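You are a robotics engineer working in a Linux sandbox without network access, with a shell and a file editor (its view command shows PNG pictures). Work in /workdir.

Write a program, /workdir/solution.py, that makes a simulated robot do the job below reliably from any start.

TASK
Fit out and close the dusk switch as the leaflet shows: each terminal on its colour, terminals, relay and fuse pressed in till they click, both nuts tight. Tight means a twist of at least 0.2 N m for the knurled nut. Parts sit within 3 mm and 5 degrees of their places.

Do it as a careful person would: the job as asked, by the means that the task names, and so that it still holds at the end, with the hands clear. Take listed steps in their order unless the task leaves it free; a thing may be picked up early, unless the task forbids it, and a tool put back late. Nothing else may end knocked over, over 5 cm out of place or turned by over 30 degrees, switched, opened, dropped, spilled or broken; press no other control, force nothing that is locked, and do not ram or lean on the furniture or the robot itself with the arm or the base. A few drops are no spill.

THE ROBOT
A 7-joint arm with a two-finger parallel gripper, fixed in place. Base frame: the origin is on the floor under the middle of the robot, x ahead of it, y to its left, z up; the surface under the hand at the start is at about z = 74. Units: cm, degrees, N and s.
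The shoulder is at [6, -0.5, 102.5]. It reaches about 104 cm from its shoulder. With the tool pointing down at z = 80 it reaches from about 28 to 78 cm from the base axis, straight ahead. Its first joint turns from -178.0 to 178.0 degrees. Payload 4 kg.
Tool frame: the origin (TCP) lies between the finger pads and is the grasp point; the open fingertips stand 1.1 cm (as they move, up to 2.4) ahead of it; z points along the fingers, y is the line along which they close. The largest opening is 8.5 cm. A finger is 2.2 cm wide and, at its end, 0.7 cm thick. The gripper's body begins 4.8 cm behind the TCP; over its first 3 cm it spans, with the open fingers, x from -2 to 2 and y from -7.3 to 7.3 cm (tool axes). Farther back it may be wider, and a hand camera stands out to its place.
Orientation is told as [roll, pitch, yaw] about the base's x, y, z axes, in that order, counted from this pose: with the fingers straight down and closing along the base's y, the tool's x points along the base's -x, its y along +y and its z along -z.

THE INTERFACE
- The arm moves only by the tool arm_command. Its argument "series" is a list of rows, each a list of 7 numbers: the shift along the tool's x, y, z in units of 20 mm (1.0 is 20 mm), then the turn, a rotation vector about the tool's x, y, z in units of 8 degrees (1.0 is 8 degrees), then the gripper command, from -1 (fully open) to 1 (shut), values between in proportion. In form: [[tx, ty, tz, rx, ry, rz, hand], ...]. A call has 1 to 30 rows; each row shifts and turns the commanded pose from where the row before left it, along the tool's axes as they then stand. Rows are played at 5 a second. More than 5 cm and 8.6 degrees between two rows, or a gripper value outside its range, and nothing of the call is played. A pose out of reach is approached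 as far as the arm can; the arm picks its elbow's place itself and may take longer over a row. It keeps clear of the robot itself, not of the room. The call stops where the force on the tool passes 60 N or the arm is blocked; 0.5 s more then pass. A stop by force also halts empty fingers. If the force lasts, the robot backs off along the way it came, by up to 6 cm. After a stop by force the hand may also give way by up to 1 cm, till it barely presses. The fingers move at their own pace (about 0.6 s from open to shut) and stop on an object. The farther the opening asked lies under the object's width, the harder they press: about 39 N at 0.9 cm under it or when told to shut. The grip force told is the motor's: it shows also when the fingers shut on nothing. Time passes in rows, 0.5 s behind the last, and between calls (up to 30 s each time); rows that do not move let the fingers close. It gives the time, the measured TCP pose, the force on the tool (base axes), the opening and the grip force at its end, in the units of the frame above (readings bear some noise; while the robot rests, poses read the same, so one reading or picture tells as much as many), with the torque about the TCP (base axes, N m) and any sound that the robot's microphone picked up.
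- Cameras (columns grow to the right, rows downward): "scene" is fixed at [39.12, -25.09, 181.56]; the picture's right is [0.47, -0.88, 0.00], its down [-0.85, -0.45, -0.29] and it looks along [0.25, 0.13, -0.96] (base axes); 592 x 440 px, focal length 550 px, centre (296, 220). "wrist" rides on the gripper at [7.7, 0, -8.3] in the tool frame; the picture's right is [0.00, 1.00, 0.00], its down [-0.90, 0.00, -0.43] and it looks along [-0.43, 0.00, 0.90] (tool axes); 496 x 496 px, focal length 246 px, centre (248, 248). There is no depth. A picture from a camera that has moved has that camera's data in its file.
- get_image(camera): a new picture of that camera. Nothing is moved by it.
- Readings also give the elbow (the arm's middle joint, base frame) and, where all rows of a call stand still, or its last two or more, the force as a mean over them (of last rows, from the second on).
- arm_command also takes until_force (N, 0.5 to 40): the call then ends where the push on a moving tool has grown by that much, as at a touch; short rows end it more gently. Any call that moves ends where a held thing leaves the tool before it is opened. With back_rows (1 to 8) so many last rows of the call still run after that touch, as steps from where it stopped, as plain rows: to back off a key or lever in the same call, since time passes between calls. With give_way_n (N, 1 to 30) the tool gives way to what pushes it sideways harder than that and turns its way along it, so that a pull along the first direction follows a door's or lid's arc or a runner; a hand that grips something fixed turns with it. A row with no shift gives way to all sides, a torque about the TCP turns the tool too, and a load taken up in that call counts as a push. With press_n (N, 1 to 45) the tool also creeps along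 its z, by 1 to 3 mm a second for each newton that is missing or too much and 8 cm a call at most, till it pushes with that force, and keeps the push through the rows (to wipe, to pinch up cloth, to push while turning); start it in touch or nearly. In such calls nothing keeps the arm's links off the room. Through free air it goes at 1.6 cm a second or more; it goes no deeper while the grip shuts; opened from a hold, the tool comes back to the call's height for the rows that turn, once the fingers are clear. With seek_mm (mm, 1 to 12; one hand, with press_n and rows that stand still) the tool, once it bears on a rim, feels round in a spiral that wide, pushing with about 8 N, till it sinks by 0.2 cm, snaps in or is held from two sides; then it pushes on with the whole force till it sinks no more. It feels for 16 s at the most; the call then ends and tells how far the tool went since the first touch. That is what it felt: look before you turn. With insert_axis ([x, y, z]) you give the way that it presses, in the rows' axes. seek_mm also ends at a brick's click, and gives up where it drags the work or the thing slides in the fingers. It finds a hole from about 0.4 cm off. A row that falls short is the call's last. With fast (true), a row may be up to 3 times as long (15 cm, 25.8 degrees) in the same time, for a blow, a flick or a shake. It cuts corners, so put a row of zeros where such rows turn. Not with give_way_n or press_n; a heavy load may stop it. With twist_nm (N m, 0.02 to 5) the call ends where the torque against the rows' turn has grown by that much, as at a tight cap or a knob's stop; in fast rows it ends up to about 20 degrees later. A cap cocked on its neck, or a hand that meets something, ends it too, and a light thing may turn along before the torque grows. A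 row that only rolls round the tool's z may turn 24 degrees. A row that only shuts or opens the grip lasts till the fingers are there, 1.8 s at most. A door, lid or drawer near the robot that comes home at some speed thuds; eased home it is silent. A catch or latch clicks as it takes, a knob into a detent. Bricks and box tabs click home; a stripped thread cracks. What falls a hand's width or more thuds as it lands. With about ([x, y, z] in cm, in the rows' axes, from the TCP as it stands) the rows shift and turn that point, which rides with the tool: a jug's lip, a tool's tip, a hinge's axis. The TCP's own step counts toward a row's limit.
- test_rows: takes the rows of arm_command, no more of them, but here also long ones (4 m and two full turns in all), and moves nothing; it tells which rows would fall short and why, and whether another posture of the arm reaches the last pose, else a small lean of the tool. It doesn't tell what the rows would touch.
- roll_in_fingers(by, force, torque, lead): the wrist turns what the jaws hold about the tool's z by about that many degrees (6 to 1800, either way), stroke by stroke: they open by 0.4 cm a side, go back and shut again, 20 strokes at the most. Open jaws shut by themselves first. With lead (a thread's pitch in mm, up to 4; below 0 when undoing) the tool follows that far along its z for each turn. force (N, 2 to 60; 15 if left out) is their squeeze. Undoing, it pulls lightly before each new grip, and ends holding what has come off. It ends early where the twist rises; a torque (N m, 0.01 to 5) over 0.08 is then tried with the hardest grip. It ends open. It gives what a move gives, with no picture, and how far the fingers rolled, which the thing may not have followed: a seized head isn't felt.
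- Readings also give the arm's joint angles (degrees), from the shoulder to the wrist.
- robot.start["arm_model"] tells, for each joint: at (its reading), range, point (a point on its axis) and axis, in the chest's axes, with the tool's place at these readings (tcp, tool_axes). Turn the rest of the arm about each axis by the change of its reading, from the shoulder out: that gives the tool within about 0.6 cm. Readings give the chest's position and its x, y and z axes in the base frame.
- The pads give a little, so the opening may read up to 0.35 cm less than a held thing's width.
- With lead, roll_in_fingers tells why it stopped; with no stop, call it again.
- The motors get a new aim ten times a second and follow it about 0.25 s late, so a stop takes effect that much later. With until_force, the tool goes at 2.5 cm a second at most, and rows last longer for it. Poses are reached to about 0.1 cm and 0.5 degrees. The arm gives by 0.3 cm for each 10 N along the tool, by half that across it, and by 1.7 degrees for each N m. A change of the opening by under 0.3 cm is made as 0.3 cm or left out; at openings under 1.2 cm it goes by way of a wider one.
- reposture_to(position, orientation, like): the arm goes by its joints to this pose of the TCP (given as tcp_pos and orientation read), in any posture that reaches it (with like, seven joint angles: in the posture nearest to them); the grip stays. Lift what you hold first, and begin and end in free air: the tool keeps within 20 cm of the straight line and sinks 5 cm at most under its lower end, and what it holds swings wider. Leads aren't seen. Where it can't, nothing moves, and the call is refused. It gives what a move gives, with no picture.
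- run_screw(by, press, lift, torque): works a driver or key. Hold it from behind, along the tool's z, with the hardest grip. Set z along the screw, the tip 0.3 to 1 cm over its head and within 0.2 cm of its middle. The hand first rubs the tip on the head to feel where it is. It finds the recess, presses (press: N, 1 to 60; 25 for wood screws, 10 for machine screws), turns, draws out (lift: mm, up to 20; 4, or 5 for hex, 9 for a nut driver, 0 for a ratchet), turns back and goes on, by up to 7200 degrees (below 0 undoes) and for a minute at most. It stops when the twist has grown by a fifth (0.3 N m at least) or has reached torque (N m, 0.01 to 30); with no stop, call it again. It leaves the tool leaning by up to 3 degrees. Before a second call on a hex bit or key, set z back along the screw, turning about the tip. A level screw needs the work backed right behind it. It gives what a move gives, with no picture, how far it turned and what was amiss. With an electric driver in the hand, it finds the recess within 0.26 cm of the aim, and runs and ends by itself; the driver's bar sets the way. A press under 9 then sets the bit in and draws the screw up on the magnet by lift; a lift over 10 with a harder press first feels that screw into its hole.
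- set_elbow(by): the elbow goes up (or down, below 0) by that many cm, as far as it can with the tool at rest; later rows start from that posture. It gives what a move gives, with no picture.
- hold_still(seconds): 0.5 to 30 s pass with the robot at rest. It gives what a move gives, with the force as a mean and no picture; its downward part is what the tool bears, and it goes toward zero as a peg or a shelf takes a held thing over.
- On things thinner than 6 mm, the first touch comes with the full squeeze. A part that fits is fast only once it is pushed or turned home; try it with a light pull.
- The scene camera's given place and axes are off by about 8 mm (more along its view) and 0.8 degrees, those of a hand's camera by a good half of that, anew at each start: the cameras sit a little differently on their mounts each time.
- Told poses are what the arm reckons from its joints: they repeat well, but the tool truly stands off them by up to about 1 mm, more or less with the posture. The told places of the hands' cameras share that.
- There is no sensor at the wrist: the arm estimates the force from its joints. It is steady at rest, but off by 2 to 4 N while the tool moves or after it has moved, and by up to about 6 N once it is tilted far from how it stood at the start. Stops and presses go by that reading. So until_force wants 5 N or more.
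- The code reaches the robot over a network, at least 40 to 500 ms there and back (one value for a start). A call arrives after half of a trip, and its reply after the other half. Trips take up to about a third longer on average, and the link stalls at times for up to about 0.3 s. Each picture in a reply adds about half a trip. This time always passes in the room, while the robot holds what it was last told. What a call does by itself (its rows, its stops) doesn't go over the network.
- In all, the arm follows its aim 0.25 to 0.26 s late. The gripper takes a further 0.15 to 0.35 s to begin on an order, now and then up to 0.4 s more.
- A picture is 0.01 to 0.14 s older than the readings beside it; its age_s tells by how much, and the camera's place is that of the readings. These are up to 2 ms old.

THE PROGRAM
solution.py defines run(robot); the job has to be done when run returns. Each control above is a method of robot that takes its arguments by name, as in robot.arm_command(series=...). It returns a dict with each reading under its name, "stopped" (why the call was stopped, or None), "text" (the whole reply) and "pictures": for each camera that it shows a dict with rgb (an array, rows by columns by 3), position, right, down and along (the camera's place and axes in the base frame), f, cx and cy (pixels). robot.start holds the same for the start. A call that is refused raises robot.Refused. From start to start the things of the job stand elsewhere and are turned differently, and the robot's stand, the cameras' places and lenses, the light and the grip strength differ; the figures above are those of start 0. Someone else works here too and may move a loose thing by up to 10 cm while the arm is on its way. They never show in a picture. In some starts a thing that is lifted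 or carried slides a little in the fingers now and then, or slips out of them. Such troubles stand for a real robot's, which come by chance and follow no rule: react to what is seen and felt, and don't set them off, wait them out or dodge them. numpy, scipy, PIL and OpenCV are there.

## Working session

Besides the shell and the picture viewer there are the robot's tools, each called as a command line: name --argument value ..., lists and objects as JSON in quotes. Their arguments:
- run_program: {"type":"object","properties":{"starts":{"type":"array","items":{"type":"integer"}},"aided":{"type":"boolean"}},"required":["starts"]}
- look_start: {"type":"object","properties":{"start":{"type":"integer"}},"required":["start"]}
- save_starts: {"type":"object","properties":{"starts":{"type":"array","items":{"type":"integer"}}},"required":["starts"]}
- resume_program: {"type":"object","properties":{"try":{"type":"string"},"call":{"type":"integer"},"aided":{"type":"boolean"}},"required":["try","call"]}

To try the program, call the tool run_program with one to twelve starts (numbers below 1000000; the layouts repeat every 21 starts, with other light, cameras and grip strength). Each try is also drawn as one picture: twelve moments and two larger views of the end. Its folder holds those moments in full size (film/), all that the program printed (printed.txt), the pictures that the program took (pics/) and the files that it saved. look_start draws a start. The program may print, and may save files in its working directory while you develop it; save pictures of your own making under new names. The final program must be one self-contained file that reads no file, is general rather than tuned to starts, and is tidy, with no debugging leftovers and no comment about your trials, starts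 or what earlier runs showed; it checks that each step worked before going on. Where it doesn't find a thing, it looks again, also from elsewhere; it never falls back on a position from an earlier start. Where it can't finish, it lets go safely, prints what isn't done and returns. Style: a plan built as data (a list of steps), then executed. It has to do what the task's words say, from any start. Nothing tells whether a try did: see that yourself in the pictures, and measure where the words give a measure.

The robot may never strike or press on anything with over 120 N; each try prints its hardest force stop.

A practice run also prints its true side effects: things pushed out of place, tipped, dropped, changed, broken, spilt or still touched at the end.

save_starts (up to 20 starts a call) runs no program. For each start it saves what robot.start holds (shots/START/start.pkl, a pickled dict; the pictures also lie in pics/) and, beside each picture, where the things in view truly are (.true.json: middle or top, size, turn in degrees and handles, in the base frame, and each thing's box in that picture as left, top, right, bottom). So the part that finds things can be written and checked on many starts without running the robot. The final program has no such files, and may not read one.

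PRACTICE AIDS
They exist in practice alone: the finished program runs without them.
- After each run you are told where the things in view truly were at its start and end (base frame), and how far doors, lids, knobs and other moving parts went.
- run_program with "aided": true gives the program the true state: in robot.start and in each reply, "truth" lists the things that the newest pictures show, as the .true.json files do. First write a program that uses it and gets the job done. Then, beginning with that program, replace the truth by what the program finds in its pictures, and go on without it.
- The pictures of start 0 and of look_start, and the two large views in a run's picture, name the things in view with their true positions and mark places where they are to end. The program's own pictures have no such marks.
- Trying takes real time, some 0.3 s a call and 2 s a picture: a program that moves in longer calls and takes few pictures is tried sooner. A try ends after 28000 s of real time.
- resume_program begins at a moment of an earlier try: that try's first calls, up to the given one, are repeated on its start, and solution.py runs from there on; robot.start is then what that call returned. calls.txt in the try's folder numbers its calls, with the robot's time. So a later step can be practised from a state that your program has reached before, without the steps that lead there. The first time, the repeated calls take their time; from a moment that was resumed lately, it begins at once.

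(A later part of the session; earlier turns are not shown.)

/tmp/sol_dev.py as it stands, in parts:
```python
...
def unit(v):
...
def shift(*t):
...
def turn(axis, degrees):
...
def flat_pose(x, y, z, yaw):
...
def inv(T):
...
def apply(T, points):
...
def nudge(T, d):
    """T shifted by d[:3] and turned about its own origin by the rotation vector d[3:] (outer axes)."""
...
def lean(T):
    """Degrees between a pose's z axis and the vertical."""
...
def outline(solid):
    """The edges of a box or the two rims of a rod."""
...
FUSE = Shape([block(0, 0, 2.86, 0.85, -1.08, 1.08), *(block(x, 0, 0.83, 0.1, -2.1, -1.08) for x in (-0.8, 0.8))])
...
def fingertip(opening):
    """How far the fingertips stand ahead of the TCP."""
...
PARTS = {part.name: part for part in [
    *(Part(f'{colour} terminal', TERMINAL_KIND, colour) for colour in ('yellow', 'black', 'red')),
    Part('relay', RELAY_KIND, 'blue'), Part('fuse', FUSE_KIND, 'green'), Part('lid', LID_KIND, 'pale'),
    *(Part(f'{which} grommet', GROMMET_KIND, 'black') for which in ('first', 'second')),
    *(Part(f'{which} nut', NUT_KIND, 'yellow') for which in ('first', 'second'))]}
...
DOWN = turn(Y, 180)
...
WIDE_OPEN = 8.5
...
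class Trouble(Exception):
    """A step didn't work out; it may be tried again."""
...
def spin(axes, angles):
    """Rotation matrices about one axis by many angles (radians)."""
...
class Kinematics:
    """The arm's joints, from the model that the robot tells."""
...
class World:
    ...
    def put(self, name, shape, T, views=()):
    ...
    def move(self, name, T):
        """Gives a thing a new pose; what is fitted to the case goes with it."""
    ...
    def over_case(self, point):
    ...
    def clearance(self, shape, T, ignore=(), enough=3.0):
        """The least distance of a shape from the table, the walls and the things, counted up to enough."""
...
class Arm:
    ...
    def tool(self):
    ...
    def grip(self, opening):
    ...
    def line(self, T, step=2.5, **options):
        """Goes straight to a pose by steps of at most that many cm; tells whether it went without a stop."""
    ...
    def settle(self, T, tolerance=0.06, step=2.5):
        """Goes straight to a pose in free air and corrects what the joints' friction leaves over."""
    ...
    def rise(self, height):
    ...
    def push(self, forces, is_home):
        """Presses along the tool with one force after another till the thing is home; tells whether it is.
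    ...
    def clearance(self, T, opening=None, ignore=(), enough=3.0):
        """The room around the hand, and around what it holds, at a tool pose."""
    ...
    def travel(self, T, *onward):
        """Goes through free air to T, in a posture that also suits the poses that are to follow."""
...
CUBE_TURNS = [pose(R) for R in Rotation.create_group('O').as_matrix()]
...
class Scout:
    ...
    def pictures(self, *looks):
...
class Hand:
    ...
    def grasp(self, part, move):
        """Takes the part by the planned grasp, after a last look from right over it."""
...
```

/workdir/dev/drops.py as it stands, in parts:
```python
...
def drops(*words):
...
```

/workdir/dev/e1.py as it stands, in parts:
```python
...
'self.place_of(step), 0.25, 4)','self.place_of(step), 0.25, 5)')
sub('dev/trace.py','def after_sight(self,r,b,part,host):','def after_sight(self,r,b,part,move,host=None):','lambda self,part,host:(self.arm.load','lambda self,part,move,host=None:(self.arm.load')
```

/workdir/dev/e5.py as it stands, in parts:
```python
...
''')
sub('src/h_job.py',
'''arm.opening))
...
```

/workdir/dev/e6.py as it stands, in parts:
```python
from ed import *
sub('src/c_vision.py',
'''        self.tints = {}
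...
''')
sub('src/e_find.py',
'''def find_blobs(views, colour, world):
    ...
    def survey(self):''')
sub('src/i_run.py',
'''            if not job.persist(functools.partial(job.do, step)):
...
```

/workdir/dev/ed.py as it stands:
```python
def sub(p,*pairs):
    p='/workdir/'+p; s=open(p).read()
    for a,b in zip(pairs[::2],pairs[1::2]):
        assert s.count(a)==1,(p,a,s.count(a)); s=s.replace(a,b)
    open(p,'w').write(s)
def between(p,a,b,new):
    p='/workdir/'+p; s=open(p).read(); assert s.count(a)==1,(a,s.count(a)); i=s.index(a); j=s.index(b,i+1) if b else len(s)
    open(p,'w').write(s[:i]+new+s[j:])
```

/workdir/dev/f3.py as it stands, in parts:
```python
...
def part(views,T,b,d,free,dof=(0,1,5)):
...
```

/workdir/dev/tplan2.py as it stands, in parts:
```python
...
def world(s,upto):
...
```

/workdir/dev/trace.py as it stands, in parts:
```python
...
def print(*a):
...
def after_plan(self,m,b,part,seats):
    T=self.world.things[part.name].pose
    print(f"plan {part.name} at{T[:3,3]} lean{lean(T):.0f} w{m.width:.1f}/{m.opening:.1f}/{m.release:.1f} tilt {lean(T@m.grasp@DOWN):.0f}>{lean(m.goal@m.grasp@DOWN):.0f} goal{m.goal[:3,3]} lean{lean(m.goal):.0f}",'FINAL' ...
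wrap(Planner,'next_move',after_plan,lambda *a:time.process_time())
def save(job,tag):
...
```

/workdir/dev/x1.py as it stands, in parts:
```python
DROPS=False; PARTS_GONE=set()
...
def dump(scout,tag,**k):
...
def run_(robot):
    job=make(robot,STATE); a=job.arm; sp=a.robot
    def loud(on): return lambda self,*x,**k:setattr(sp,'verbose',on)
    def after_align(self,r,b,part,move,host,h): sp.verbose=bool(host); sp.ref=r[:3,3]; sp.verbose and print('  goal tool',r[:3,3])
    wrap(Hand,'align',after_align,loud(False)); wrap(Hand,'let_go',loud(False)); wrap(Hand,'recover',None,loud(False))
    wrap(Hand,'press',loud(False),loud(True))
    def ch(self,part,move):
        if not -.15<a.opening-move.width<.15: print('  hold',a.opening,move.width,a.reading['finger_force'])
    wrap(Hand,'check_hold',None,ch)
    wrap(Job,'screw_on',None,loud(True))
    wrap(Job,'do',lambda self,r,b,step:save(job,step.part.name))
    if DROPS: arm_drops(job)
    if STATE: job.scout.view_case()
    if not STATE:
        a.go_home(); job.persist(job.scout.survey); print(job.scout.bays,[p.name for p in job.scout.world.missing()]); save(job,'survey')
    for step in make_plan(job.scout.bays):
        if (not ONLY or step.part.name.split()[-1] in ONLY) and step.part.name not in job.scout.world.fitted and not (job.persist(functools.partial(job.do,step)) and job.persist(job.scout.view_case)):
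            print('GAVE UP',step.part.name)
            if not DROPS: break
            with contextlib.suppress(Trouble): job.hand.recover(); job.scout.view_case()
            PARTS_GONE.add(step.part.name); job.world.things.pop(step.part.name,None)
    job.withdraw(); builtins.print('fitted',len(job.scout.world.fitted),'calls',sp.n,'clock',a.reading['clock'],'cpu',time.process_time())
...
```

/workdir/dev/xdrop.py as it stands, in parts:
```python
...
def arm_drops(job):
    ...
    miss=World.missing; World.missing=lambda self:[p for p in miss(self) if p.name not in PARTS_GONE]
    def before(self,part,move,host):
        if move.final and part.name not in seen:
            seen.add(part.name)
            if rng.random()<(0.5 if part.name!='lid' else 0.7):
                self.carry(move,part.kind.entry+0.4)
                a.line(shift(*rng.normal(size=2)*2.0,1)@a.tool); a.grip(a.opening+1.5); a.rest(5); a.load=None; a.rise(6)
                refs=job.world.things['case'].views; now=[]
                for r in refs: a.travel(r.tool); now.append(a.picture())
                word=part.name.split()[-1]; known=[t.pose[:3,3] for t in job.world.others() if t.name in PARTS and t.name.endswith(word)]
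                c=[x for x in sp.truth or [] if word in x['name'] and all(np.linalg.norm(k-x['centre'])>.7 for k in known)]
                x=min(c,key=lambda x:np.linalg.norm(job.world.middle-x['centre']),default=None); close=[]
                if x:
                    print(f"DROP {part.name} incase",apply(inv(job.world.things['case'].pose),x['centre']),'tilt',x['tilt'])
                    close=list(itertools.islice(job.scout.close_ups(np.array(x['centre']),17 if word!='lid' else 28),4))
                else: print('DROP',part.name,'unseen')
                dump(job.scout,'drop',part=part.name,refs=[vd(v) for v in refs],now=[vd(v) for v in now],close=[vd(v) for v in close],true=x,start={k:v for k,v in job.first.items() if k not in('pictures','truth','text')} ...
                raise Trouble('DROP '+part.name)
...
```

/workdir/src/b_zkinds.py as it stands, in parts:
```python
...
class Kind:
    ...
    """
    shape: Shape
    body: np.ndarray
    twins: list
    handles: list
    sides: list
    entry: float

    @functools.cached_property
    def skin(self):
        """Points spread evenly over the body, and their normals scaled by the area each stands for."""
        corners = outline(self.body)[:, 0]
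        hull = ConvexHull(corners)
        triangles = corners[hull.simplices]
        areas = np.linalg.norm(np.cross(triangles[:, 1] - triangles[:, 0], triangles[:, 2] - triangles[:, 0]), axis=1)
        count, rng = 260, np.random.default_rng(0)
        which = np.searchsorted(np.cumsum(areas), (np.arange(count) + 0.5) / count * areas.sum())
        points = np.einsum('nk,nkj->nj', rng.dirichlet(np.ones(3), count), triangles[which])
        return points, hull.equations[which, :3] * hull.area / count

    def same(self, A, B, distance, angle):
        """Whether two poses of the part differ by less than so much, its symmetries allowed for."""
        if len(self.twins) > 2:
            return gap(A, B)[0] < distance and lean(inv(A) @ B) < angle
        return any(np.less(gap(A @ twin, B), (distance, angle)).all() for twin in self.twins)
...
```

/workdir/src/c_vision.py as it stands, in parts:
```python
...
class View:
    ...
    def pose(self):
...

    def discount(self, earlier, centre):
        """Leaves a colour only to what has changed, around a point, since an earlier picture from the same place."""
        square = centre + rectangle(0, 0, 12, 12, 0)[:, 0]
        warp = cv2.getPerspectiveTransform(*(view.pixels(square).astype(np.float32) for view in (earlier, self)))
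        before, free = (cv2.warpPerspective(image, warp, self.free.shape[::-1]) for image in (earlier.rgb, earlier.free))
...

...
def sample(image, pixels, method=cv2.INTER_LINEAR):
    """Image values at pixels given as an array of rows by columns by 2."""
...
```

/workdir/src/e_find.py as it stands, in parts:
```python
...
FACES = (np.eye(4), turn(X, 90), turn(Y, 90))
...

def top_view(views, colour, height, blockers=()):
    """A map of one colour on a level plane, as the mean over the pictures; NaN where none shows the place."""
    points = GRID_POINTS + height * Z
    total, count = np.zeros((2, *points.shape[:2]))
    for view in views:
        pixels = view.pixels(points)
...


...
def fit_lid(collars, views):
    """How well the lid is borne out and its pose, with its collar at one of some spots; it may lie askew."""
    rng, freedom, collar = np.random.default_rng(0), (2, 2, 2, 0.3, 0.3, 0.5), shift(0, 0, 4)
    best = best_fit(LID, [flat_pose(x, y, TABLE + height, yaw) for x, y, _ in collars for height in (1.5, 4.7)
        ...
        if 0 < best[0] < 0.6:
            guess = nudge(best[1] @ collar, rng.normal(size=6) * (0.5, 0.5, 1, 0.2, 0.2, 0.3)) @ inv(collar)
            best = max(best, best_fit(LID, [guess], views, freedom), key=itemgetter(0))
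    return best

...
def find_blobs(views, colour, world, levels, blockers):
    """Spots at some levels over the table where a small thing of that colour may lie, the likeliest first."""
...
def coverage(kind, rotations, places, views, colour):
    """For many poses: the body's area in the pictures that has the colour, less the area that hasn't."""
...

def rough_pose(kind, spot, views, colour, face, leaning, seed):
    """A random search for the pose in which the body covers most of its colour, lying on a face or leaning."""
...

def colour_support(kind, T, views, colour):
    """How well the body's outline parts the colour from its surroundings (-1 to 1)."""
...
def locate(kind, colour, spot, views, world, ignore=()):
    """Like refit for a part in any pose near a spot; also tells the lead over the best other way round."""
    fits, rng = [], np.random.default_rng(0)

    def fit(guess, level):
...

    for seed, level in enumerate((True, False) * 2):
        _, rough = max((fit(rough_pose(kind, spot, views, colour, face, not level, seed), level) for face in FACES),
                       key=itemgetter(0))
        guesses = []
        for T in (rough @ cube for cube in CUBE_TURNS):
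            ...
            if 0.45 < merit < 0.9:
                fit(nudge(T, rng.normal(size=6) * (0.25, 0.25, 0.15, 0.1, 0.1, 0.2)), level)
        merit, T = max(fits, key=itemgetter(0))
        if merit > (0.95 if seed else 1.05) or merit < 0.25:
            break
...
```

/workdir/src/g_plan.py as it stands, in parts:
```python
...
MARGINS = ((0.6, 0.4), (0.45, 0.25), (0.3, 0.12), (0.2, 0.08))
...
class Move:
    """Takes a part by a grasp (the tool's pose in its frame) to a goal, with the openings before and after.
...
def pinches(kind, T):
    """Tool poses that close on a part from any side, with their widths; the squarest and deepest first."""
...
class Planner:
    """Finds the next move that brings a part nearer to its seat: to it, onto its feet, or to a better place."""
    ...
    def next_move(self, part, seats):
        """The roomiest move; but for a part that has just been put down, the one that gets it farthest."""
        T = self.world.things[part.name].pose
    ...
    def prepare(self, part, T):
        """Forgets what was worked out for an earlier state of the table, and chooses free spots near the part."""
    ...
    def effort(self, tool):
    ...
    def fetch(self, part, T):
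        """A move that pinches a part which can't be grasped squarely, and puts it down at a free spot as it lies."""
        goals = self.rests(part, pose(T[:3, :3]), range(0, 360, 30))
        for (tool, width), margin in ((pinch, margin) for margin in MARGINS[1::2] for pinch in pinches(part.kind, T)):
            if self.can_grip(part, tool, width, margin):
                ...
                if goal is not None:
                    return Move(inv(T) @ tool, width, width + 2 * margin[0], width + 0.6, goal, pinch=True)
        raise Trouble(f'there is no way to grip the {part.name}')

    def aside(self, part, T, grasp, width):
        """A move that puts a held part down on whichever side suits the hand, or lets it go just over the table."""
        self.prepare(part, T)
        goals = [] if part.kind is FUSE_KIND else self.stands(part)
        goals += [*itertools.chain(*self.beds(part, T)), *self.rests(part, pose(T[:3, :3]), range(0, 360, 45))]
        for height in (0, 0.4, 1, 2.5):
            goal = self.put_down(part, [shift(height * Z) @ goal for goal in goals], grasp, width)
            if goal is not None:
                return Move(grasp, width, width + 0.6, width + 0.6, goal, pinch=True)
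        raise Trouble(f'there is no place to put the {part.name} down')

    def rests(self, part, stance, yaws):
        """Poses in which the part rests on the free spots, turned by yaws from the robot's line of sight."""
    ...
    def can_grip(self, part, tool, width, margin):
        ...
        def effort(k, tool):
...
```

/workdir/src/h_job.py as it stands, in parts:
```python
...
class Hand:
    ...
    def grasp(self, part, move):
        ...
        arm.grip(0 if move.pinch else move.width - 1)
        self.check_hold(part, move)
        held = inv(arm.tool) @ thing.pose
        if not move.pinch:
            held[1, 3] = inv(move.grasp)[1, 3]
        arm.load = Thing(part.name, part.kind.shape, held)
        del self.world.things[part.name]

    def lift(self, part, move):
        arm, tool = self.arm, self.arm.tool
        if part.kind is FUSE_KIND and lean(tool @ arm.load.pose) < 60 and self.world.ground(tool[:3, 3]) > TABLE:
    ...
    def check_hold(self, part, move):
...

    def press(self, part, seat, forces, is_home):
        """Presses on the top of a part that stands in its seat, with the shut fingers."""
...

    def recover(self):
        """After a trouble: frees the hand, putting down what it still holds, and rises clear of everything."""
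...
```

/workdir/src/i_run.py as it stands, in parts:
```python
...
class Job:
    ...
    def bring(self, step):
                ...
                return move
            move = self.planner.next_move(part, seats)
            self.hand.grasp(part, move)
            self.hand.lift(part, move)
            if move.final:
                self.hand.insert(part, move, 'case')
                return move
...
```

```bash
cd /workdir/dev; cat > e_.py <<'EOF'
from ed import *
sub('src/c_vision.py','    def discount(self','''    @functools.cached_property
    def grain(self):
        """The direction of the edge at each pixel, as cosine and sine of twice its angle; faint edges count less."""
        grey = np.log(self.rgb + 10).mean(2)
        du, dv = cv2.Sobel(grey, -1, 1, 0) / 8, cv2.Sobel(grey, -1, 0, 1) / 8
        slope = np.hypot(du, dv) + 1e-6
        return np.dstack([dv * dv - du * du, -2 * du * dv]) * (np.minimum(slope / 0.05, 1) * self.free / slope ** 2)[..., None]

    def discount(self''')
between('src/e_find.py','def rough_pose(','def colour_support(','''def alignment(kind, rotations, places, views, blur):
    """For many poses: how well the body's edges in sight run along edges of the blurred pictures."""
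    ends = outline(kind.body)
    local = np.concatenate([ends[:, 0] + k * (ends[:, 1] - ends[:, 0]) for k in (0.2, 0.5, 0.8)])
    faces = np.sign(local) * (np.abs(local) > kind.body[3:6] - 0.001)
    points, ahead = (np.einsum('nij,mj->nmi', rotations, p) + places[:, None] for p in (local, np.tile(ends[:, 1], (3, 1))))
    total = 0
    for view in views:
        seen = ((unit(view.eye - places[0]) @ rotations)[:, None] * faces > 0).any(2)
        pixels = view.pixels(points)
        angles = 2 * np.arctan2(*(view.pixels(ahead) - pixels).T[::-1]).T
        grain = sample(cv2.GaussianBlur(view.grain, (0, 0), blur), pixels)
        total = total + (seen * (grain[..., 0] * np.cos(angles) + grain[..., 1] * np.sin(angles))).mean(1)
    return total / len(views)


def rough_pose(kind, spot, views, colour, face, leaning, by_edges):
    """A random search for the pose, on a face or leaning, in which the body covers most of its colour.

    With by_edges the search is wider and also goes by the body's edges, for places where the colour is unclear.
    """
    count, give = 1500 if by_edges else 600, np.array([leaning, leaning, 1])
    rotations = (Rotation.from_rotvec(RANDOM.normal(size=(count, 3)) * give * (0.4, 0.4, 0)).as_matrix()
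                 @ spin(Z, RANDOM.uniform(0, 2 * np.pi, count)) @ face[:3, :3])
    places = spot + RANDOM.normal(size=(count, 3)) * (0.4, 0.4, 0.6) * (1.5 if by_edges else 1)
    for spread in (0.3, 0.22, 0.16, 0.11, 0.08, 0):
        scores = coverage(kind, rotations, places, views, colour)
        if by_edges:
            scores += 30 * alignment(kind, rotations, places, views, 1.2 + 9 * spread)
        best = np.argsort(-scores)[:count // 25]
        parents = np.r_[best, RANDOM.choice(best, 9 * len(best))]
        noise = RANDOM.normal(size=(len(parents), 6)) * spread * (np.arange(len(parents)) >= len(best))[:, None]
        rotations = Rotation.from_rotvec(noise[:, 3:] * give).as_matrix() @ rotations[parents]
        places = places[parents] + noise[:, :3]
    return pose(rotations[0], places[0])


''')
sub('src/e_find.py',"    fits, rng = [], np.random.default_rng(0)\n","    fits = []\n",
"""    for seed, level in enumerate((True, False) * 2):
        _, rough = max((fit(rough_pose(kind, spot, views, colour, face, not level, seed), level) for face in FACES),
                       key=itemgetter(0))
""","""    for level, by_edges, hopeless, sure in SEARCHES:
        _, rough = max((fit(rough_pose(kind, spot, views, colour, face, not level, by_edges), level) for face in FACES),
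                       key=itemgetter(0))
""","nudge(T, rng.normal(size=6) * (0.25","nudge(T, RANDOM.normal(size=6) * (0.25",
"if merit > (0.95 if seed else 1.05) or merit < 0.25:","if not hopeless < merit < sure:",
"    rng, freedom, collar = np.random.default_rng(0), (2","    freedom, collar = (2","collar, rng.normal","collar, RANDOM.normal",
"\n\n\ndef top_view(","""
RANDOM = np.random.default_rng(0)

# The searches for a part's pose: whether it lies level, whether edges count, and the merits that end the searching.
SEARCHES = ((True, False, 0.25, 1.05), (False, False, 0.25, 0.95), (True, False, 0.25, 0.95), (False, False, 0.5, 0.88),
            *[(False, True, 0.55, 0.85)] * 3)


def top_view(""")
sub('src/h_job.py',"""        self.check_hold(part, move)
        held = inv(arm.tool) @ thing.pose
""","""        del self.world.things[part.name]
        self.check_hold(part, move)
        held = inv(arm.tool) @ thing.pose
""","""part.kind.shape, held)
        del self.world.things[part.name]
""","""part.kind.shape, held)
""")
EOF
python3 e_.py; cat > t_.py <<'EOF'
from drops import *
for d in drops('black','grommet','fuse'):
    w=d['w']; case=w.things['case']; c=np.array(d['true']['centre']) if d['true'] else None
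    if c is None or not w.over_case(c) or c[2]>83: continue
    p=PARTS[d['part']]; views=d['now']
    for v,r in zip(views,d['refs']): v.discount(r,case.pose[:3,3]+2.5*Z)
    sp=[s for s in find_blobs(views,p.colour,w,np.arange(0.8, 5.7, 0.8),())[:6] if np.linalg.norm(s-case.pose[:3,3])<14]
    for s in sp:
        out=''; t0=time.time()
        for k in (1,2,1,2,1,2):
            m,T,lead=locate(p.kind,p.colour,s,views+d['close'][:k],w); out+=' | %.2f %.2f e%.1f l%d'%(m,lead,np.linalg.norm(apply(T,p.kind.shape.middle)-c),lean(T))
        print(d['tag'],d['part'][-8:],d['true']['tilt'],'%.1f'%np.linalg.norm(s-c),out,'%.0fs'%((time.time()-t0)/6),flush=True)
EOF
timeout 570 python3 t_.py
```

```text
023/0 fuse 17 1.2  | 0.88 0.16 e0.1 l17 | 0.88 0.14 e0.1 l17 | 0.88 0.16 e0.1 l17 | 0.88 0.15 e0.1 l16 | 0.88 0.16 e0.1 l16 | 0.88 0.15 e0.1 l17 7s
023/12 terminal 0 0.5  | 0.94 0.11 e0.1 l0 | 0.95 0.11 e0.1 l0 | 0.94 0.11 e0.1 l0 | 0.95 0.27 e0.1 l0 | 0.94 0.11 e0.1 l0 | 0.95 0.11 e0.1 l0 8s
023/12 terminal 0 7.9  | 0.12 0.02 e8.4 l0 | -0.02 0.03 e7.6 l179 | 0.12 0.00 e8.0 l88 | 0.05 0.01 e8.6 l180 | 0.12 0.00 e8.3 l7 | -0.15 0.07 e8.5 l90 1s
023/16  grommet 90 0.5  | 0.92 0.07 e0.1 l90 | 0.93 0.08 e0.1 l90 | 0.92 0.07 e0.1 l90 | 0.93 0.08 e0.1 l90 | 0.92 0.07 e0.1 l90 | 0.92 0.08 e0.1 l90 7s
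023/19 fuse 91 0.3  | 0.94 0.10 e0.1 l90 | 0.93 0.19 e0.1 l90 | 0.94 0.10 e0.1 l90 | 0.93 0.19 e0.1 l90 | 0.94 0.10 e0.1 l90 | 0.93 0.19 e0.1 l90 5s
023/2 fuse 180 0.4  | 0.85 0.13 e0.1 l180 | 0.83 0.18 e0.1 l180 | 0.85 0.13 e0.1 l180 | 0.83 0.11 e0.1 l179 | 0.85 0.13 e0.1 l179 | 0.83 0.18 e0.1 l180 11s
023/5 terminal 123 1.5  | 0.96 0.12 e0.1 l123 | 0.97 0.12 e0.1 l123 | 0.96 0.12 e0.1 l123 | 0.97 0.12 e0.1 l123 | 0.96 0.12 e0.1 l123 | 0.97 0.11 e0.1 l123 7s
023/5 fuse 90 0.9  | 0.90 0.11 e0.1 l90 | 0.91 0.12 e0.0 l90 | 0.90 0.11 e0.1 l90 | 0.91 0.12 e0.0 l90 | 0.90 0.09 e0.1 l90 | 0.91 0.12 e0.0 l90 3s
023/5  grommet 90 0.3  | 0.97 0.11 e0.1 l90 | 0.98 0.11 e0.1 l90 | 0.97 0.11 e0.1 l90 | 0.98 0.11 e0.1 l90 | 0.97 0.11 e0.1 l90 | 0.98 0.11 e0.1 l90 3s
```

```bash
cd /workdir/dev; cat > e_.py <<'EOF'
from ed import *
between('src/g_plan.py','def pinches(','class Planner','''def pinches(kind, T):
    """Tool poses that close on a part from any side, with their widths; the squarest and deepest first."""
    middle, found = apply(T, kind.body[:3]), []
    points = apply(T, kind.shape.probes) - middle
    for yaw, roll, pitch in itertools.product(range(0, 360, 10), (0, -5, 5, -10, 10, -16, 16, -24, 24), (0, -20, 20, -40, 40)):
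        aim = turn(Z, yaw) @ DOWN @ turn(X, roll) @ turn(Y, pitch)
        local, askew = points @ aim[:3, :3], np.arccos(min(1, np.abs(aim[:3, 1] @ T[:3, :3]).max()))
        for side in (0, -0.6, 0.6, -1.2, 1.2):
            across, along = local[np.abs(local[:, 0] - side) < 1.2, 1:].T
            width = np.ptp(across)
            first_touch = max(along[across < across.min() + 0.3].min(), along[across > across.max() - 0.3].min())
            for overlap in (1.2, 0.8, 0.55, 0.3) if width < WIDE_OPEN - 1.2 else ():
                reach = shift(side, across.min() + width / 2, first_touch + overlap - fingertip(width))
                cost = 3 * askew - 0.6 * overlap + abs(pitch) / 100 + 0.4 * abs(side)
                found.append((cost, shift(middle) @ aim @ reach, width))
    return [pinch[1:] for pinch in sorted(found, key=itemgetter(0))]


''')
EOF
python3 e_.py; cat > tpinch.py <<'EOF'
from drops import *
class A: pass
for d in drops('fuse'):
    w=d['w']; case=w.things['case']; c=np.array(d['true']['centre']); p=PARTS['fuse']
    m,T,lead=locate(p.kind,p.colour,c,d['close'],w); w.put('fuse',FUSE,T)
    a=A(); a.world=w; a.kinematics=Kinematics(d['start'],w); pl=Planner(a); t0=time.time(); pl.prepare(p,T)
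    pickle.dump(T,open('/tmp/fuse_%s.pkl'%d['tag'][4:],'wb'))
    try:
        mv=pl.fetch(p,T); tool=inv(case.pose)@T@mv.grasp
        print(d['tag'],'%.2f'%m,(inv(case.pose)@T)[:3,3],'w %.2f op %.2f'%(mv.width,mv.opening),'tip',apply(tool,[0,0,fingertip(mv.width)]),'y',tool[:3,1],'z',tool[:3,2],'%.0fs'%(time.time()-t0),flush=True)
    except Trouble as e: print(d['tag'],e,'%.0fs'%(time.time()-t0),(inv(case.pose)@T).round(2))
EOF
timeout 570 python3 tpinch.py
```

```text
023/0 0.87 [ 4.7  -3.53  3.73] w 2.92 op 3.82 tip [ 4.7  -3.53  4.33] y [ 1.   -0.03 -0.  ] z [ 0. -0. -1.] 1s
023/19 0.95 [ 1.81 -1.24  3.21] w 3.29 op 3.69 tip [ 2.31 -2.4   3.03] y [1.   0.09 0.  ] z [-0. -0. -1.] 32s
023/2 0.84 [ 2.72 -0.82  2.75] w 2.40 op 3.30 tip [ 3.33 -1.89  3.53] y [-0.96 -0.29 -0.  ] z [ 0. -0. -1.] 17s
023/5 0.92 [ 3.07 -0.23  3.06] w 2.22 op 3.12 tip [ 3.44 -1.38  3.29] y [0.95 0.32 0.  ] z [ 0. -0. -1.] 1s
```

```bash
cd /workdir/dev; cat > e_.py <<'EOF'
from ed import *
between('src/g_plan.py','            across, along = local[','                reach = ','''            width = np.ptp(local[np.abs(local[:, 0] - side) < 1.3, 1])
            across, along = local[np.abs(local[:, 0] - side) < 0.9, 1:].T
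            if not len(across) or not width - 0.2 < np.ptp(across) < WIDE_OPEN - 1.2:
                continue
            first_touch = max(along[across < across.min() + 0.3].min(), along[across > across.max() - 0.3].min())
            for overlap in (1.2, 0.8, 0.55, 0.3):
''')
sub('src/g_plan.py','across.min() + width / 2, first','(across.min() + across.max()) / 2, first',
"in ((pinch, margin) for margin in MARGINS[1::2] for pinch in pinches(part.kind, T)):","in itertools.product(pinches(part.kind, T), MARGINS[1::2]):")
EOF
python3 e_.py; timeout 570 python3 tpinch.py
```

```text
023/0 0.87 [ 4.7  -3.53  3.73] w 2.92 op 3.82 tip [ 4.7  -3.53  4.33] y [ 1.   -0.03 -0.  ] z [ 0. -0. -1.] 1s
023/19 0.95 [ 1.81 -1.24  3.21] w 3.38 op 3.78 tip [ 2.31 -2.4   3.03] y [1.   0.09 0.  ] z [-0. -0. -1.] 2s
023/2 0.84 [ 2.72 -0.82  2.75] w 2.91 op 3.31 tip [ 2.72 -0.81  4.51] y [-0.97  0.23  0.  ] z [-0.08 -0.33 -0.94] 5s
023/5 there is no way to grip the fuse 49s [[ 0.    0.19  0.98  3.07]
 [ 0.   -0.98  0.19 -0.23]
 [ 1.   -0.    0.    3.06]
 [ 0.    0.    0.    1.  ]]
```

```bash
cd /workdir/dev; sed -i 's/side) < 0.9, 1:\]/side) < 1.0, 1:]/' ../src/g_plan.py; timeout 300 python3 tpinch.py; cat > tpinch2.py <<'EOF'
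# random resting poses of small parts in the fitted-out case: how often is there a way to take them?
from drops import *
class A: pass
d=next(x for x in drops('fuse') if x['tag']=='023/19'); w=d['w']; case=w.things['case']; rng=np.random.default_rng(int(sys.argv[1])); p=PARTS['fuse']
a=A(); a.world=w; a.kinematics=Kinematics(d['start'],w); pl=Planner(a); n=0
while n<10:
    T=case.pose@shift(rng.uniform(0,6),rng.uniform(-4,1),5.5)@turn(Z,rng.normal()*12)@CUBE_TURNS[rng.integers(24)]
    if w.clearance(FUSE,shift(3*Z)@T,['fuse'])<0: continue
    T=shift(3*Z)@T
    while w.clearance(FUSE,T,['fuse'])>0.03: T=shift(-.05*Z)@T
    if T[2,3]>77.6: continue
    n+=1; w.put('fuse',FUSE,T); pl.prepare(p,T); t0=time.time(); L=inv(case.pose)@T
    try: mv=pl.fetch(p,T); r='w %.2f op %.2f lean %d'%(mv.width,mv.opening,lean(T@mv.grasp@DOWN))
    except Trouble: r='NONE'
    print(L[:3,3],'up','xyz'[np.abs(L[2,:3]).argmax()],r,'%.0fs'%(time.time()-t0),flush=True)
EOF
nproc; for s in 1 2 3; do timeout 280 python3 tpinch2.py $s > /tmp/p$s.txt & done; wait; cat /tmp/p[123].txt
```

```text
023/0 0.87 [ 4.7  -3.53  3.73] w 2.92 op 3.82 tip [ 4.7  -3.53  4.33] y [ 1.   -0.03 -0.  ] z [ 0. -0. -1.] 1s
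023/19 0.95 [ 1.81 -1.24  3.21] w 3.38 op 3.78 tip [ 2.31 -2.4   3.03] y [1.   0.09 0.  ] z [-0. -0. -1.] 2s
023/2 0.84 [ 2.72 -0.82  2.75] w 2.91 op 3.31 tip [ 2.72 -0.81  4.51] y [-0.97  0.23  0.  ] z [-0.08 -0.33 -0.94] 5s
023/5 0.92 [ 3.07 -0.23  3.06] w 2.22 op 3.12 tip [ 3.42 -1.38  3.29] y [0.95 0.32 0.  ] z [ 0. -0. -1.] 2s
2
[ 4.92 -0.58  3.05] up x w 3.41 op 3.81 lean 5 3s
[ 2.05 -1.28  3.25] up y w 3.24 op 4.14 lean 0 24s
[ 1.85 -2.02  3.25] up y w 3.10 op 3.50 lean 0 2s
[ 3.18 -0.94  3.25] up y w 2.99 op 3.89 lean 20 4s
[ 1.59 -2.56  3.25] up y w 3.67 op 4.07 lean 0 21s
[ 3.9  -0.97  3.25] up y w 2.94 op 3.34 lean 0 2s
[ 5.54 -0.68  3.05] up x w 0.96 op 1.36 lean 0 1s
[ 4.88 -1.67  3.25] up y NONE 76s
[ 4.09 -1.8   3.25] up y w 3.01 op 3.41 lean 0 3s
[ 3.34 -1.13  3.25] up y w 3.27 op 3.67 lean 0 6s
[ 1.57 -2.51  3.25] up y w 3.60 op 4.00 lean 0 6s
[ 4.13 -1.22  3.25] up y w 3.43 op 3.83 lean 0 28s
[ 1.55 -1.67  3.25] up y w 3.60 op 4.00 lean 0 10s
[ 3.11 -0.61  3.05] up x NONE 70s
[ 5.45 -2.65  3.05] up x w 0.91 op 1.81 lean 0 1s
[ 4.12 -2.1   3.25] up y w 2.90 op 3.30 lean 0 6s
[ 4.61 -0.69  3.05] up x w 0.94 op 1.34 lean 0 1s
[ 4.42 -0.85  3.05] up x w 3.42 op 3.82 lean 5 1s
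[ 2.83 -2.32  3.25] up y w 3.01 op 3.41 lean 0 1s
[ 3.09 -1.63  3.25] up y w 3.10 op 4.00 lean 20 6s
[ 3.1  -1.85  3.25] up y w 3.56 op 3.96 lean 0 15s
[ 4.92 -1.86  3.25] up y NONE 73s
[ 5.82 -0.06  2.7 ] up z w 2.88 op 3.28 lean 0 1s
[ 3.54 -0.65  2.7 ] up z w 2.87 op 3.27 lean 20 1s
[ 4.92 -2.73  3.25] up y NONE 66s
[ 0.76 -1.92  3.6 ] up z w 0.99 op 1.39 lean 0 1s
[ 5.24 -1.18  3.05] up x w 0.88 op 1.78 lean 0 1s
[ 3.37 -2.6   3.25] up y NONE 49s
[ 3.6  -1.57  3.25] up y NONE 51s
[ 1.98 -1.69  3.25] up y w 3.60 op 4.00 lean 0 7s
```

```bash
cd /workdir/dev; cat > e_.py <<'EOF'
from ed import *
sub('src/g_plan.py',"""                    return Move(inv(T) @ tool, width, width + 2 * margin[0], width + 0.6, goal, pinch=True)
        raise Trouble(f'there is no way to grip the {part.name}')
""","""                    return Move(inv(T) @ tool, width, width + 2 * margin[0], width + 0.6, goal, pinch=True)
        return None

    def stroke(self, part):
        \"\"\"A tool pose that sets the shut fingertips on a part, and a free way to drag the part along.\"\"\"
        T = self.world.things[part.name].pose
        top = np.r_[T[:2, 3], apply(T, outline(part.kind.body)[:, 0])[:, 2].max()]
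        for yaw, bearing, x, y in RANDOM.uniform((0, 0, -1, -0.6), (360, 360, 1, 0.6), (3000, 4)):
            tool = flat_pose(*top, yaw) @ DOWN @ shift(x, y, -fingertip(0))
            way = shift(apply(turn(Z, bearing), 1.3 * X))
            if (self.world.clearance(part.kind.shape, shift(0.2 * Z) @ way @ T, [part.name]) > 0
                    and all(self.can_grip(part, end, 0, MARGINS[3]) for end in (tool, way @ tool))):
                return tool, way
        raise Trouble(f'there is no way to grip the {part.name}')
""",'''"""The roomiest move; but for a part that has just been put down, the one that gets it farthest."""''',
'''"""The roomiest move or, for a part just put down, the one that gets it farthest; None if it can't be gripped."""''')
between('src/h_job.py','    def press(','    def recover(','''    def touch(self, tool, force):
        """Lowers the shut fingers on to what lies under their tips at a tool pose."""
        arm = self.arm
        arm.travel(shift(6 * Z) @ tool, tool)
        arm.grip(0)
        arm.settle(shift(1.2 * Z) @ tool)
        arm.line(shift(-0.4 * Z) @ tool, 0.2, until_force=force)

    def press(self, part, seat, forces, is_home):
        """Presses on the top of a part that stands in its seat, with the shut fingers."""
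        arm = self.arm
        top = seat @ shift(0, 0, part.kind.shape.high[2])
        tools = [top @ turn(Z, yaw) @ DOWN @ shift(0, 0, -fingertip(0)) for yaw in range(0, 360, 90)]
        self.touch(min(tools, key=lambda T: arm.kinematics.effort(T) - 10 * arm.clearance(T, 0, [part.name], 0.6)), 8)
        arm.push(forces, is_home)
        arm.rise(6)
        arm.grip(4)

    def drag(self, part, tool, way):
        """Shifts a part under the fingertips, so that it comes to lie another way."""
        arm = self.arm
        self.touch(tool, 6)
        arm.line(way @ arm.tool, 0.3, press_n=4)
        self.world.move(part.name, way @ self.world.things[part.name].pose)
        arm.rise(6)
        arm.grip(4)

''')
sub('src/h_job.py','arm.settle(shift(1.2 * Z) @ tool)','arm.settle(shift(1.4 * Z) @ tool)')
sub('src/i_run.py',"""            move = self.planner.next_move(part, seats)
""","""            move = self.planner.next_move(part, seats)
            if not move:
                self.hand.drag(part, *self.planner.stroke(part))
                continue
""")
sub('dev/trace.py',"""    T=self.world.things[part.name].pose
    print(f"plan""","""    T=self.world.things[part.name].pose
    if not m: print('plan none: drag',part.name); EVENTS.append('drag'); return
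    print(f"plan""")
s=open('xdrop.py').read()
s=s.replace("    def before(self","""    fetch=Planner.fetch; dragged=set()
    def f(self,part,T):
        if part.name not in dragged and part.name=='fuse' and self.world.over_case(T[:3,3]): dragged.add(part.name); return None
        return fetch(self,part,T)
    Planner.fetch=f
    def before(self""").replace("(0.5 if part.name!='lid' else 0.7)","{'lid':.8,'fuse':.8,'first nut':.6,'second nut':.6,'black terminal':.6}.get(part.name,.2)").replace("*1000))","*1000)+1)").replace("*2.0,1)","*(1.2 if part.name=='fuse' else 2.0),1)")
s=s.replace("""                refs=job.world.things['case'].views; now=[]""","""                print('DROP',part.name); raise Trouble('DROP '+part.name)
                refs=job.world.things['case'].views; now=[]""")
open('xdrop.py','w').write(s)
s=open('x1.py').read().replace("if not DROPS: break","break"); open('x1.py','w').write(s)
EOF
python3 e_.py; cat > t_.py <<'EOF'
from drops import *
class A: pass
d=next(x for x in drops('fuse') if x['tag']=='023/19'); w=d['w']; case=w.things['case']; p=PARTS['fuse']
a=A(); a.world=w; a.kinematics=Kinematics(d['start'],w); pl=Planner(a)
for pos,R in (((4.88,-1.67,3.25),turn(X,90)),((3.11,-.61,3.05),turn(Y,90)),((3.37,-2.6,3.25),turn(X,-90)),((3.6,-1.57,3.25),turn(X,90)@turn(Y,90))):
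    T=case.pose@shift(pos)@R; w.put('fuse',FUSE,T); pl.prepare(p,T); t0=time.time()
    try: tool,way=pl.stroke(p); print(pos,apply(inv(case.pose)@tool,[0,0,fingertip(0)]),way[:3,3]@case.pose[:3,:3],time.time()-t0)
    except Trouble as e: print(e)
EOF
python3 t_.py; cd ..; python3 dev/build.py dev/trace.py dev/x1.py dev/xdrop.py
```

```text
(4.88, -1.67, 3.25) [ 4.61 -1.66  3.67] [-0.98 -0.86  0.  ] 0.0260159969329834
(3.11, -0.61, 3.05) [ 3.05 -1.73  4.48] [1.3  0.04 0.  ] 0.02207493782043457
(3.37, -2.6, 3.25) [ 3.62 -2.25  3.67] [1.11 0.68 0.  ] 0.06651115417480469
(3.6, -1.57, 3.25) [ 3.41 -1.    3.67] [-1.12 -0.66  0.  ] 0.013966798782348633
```

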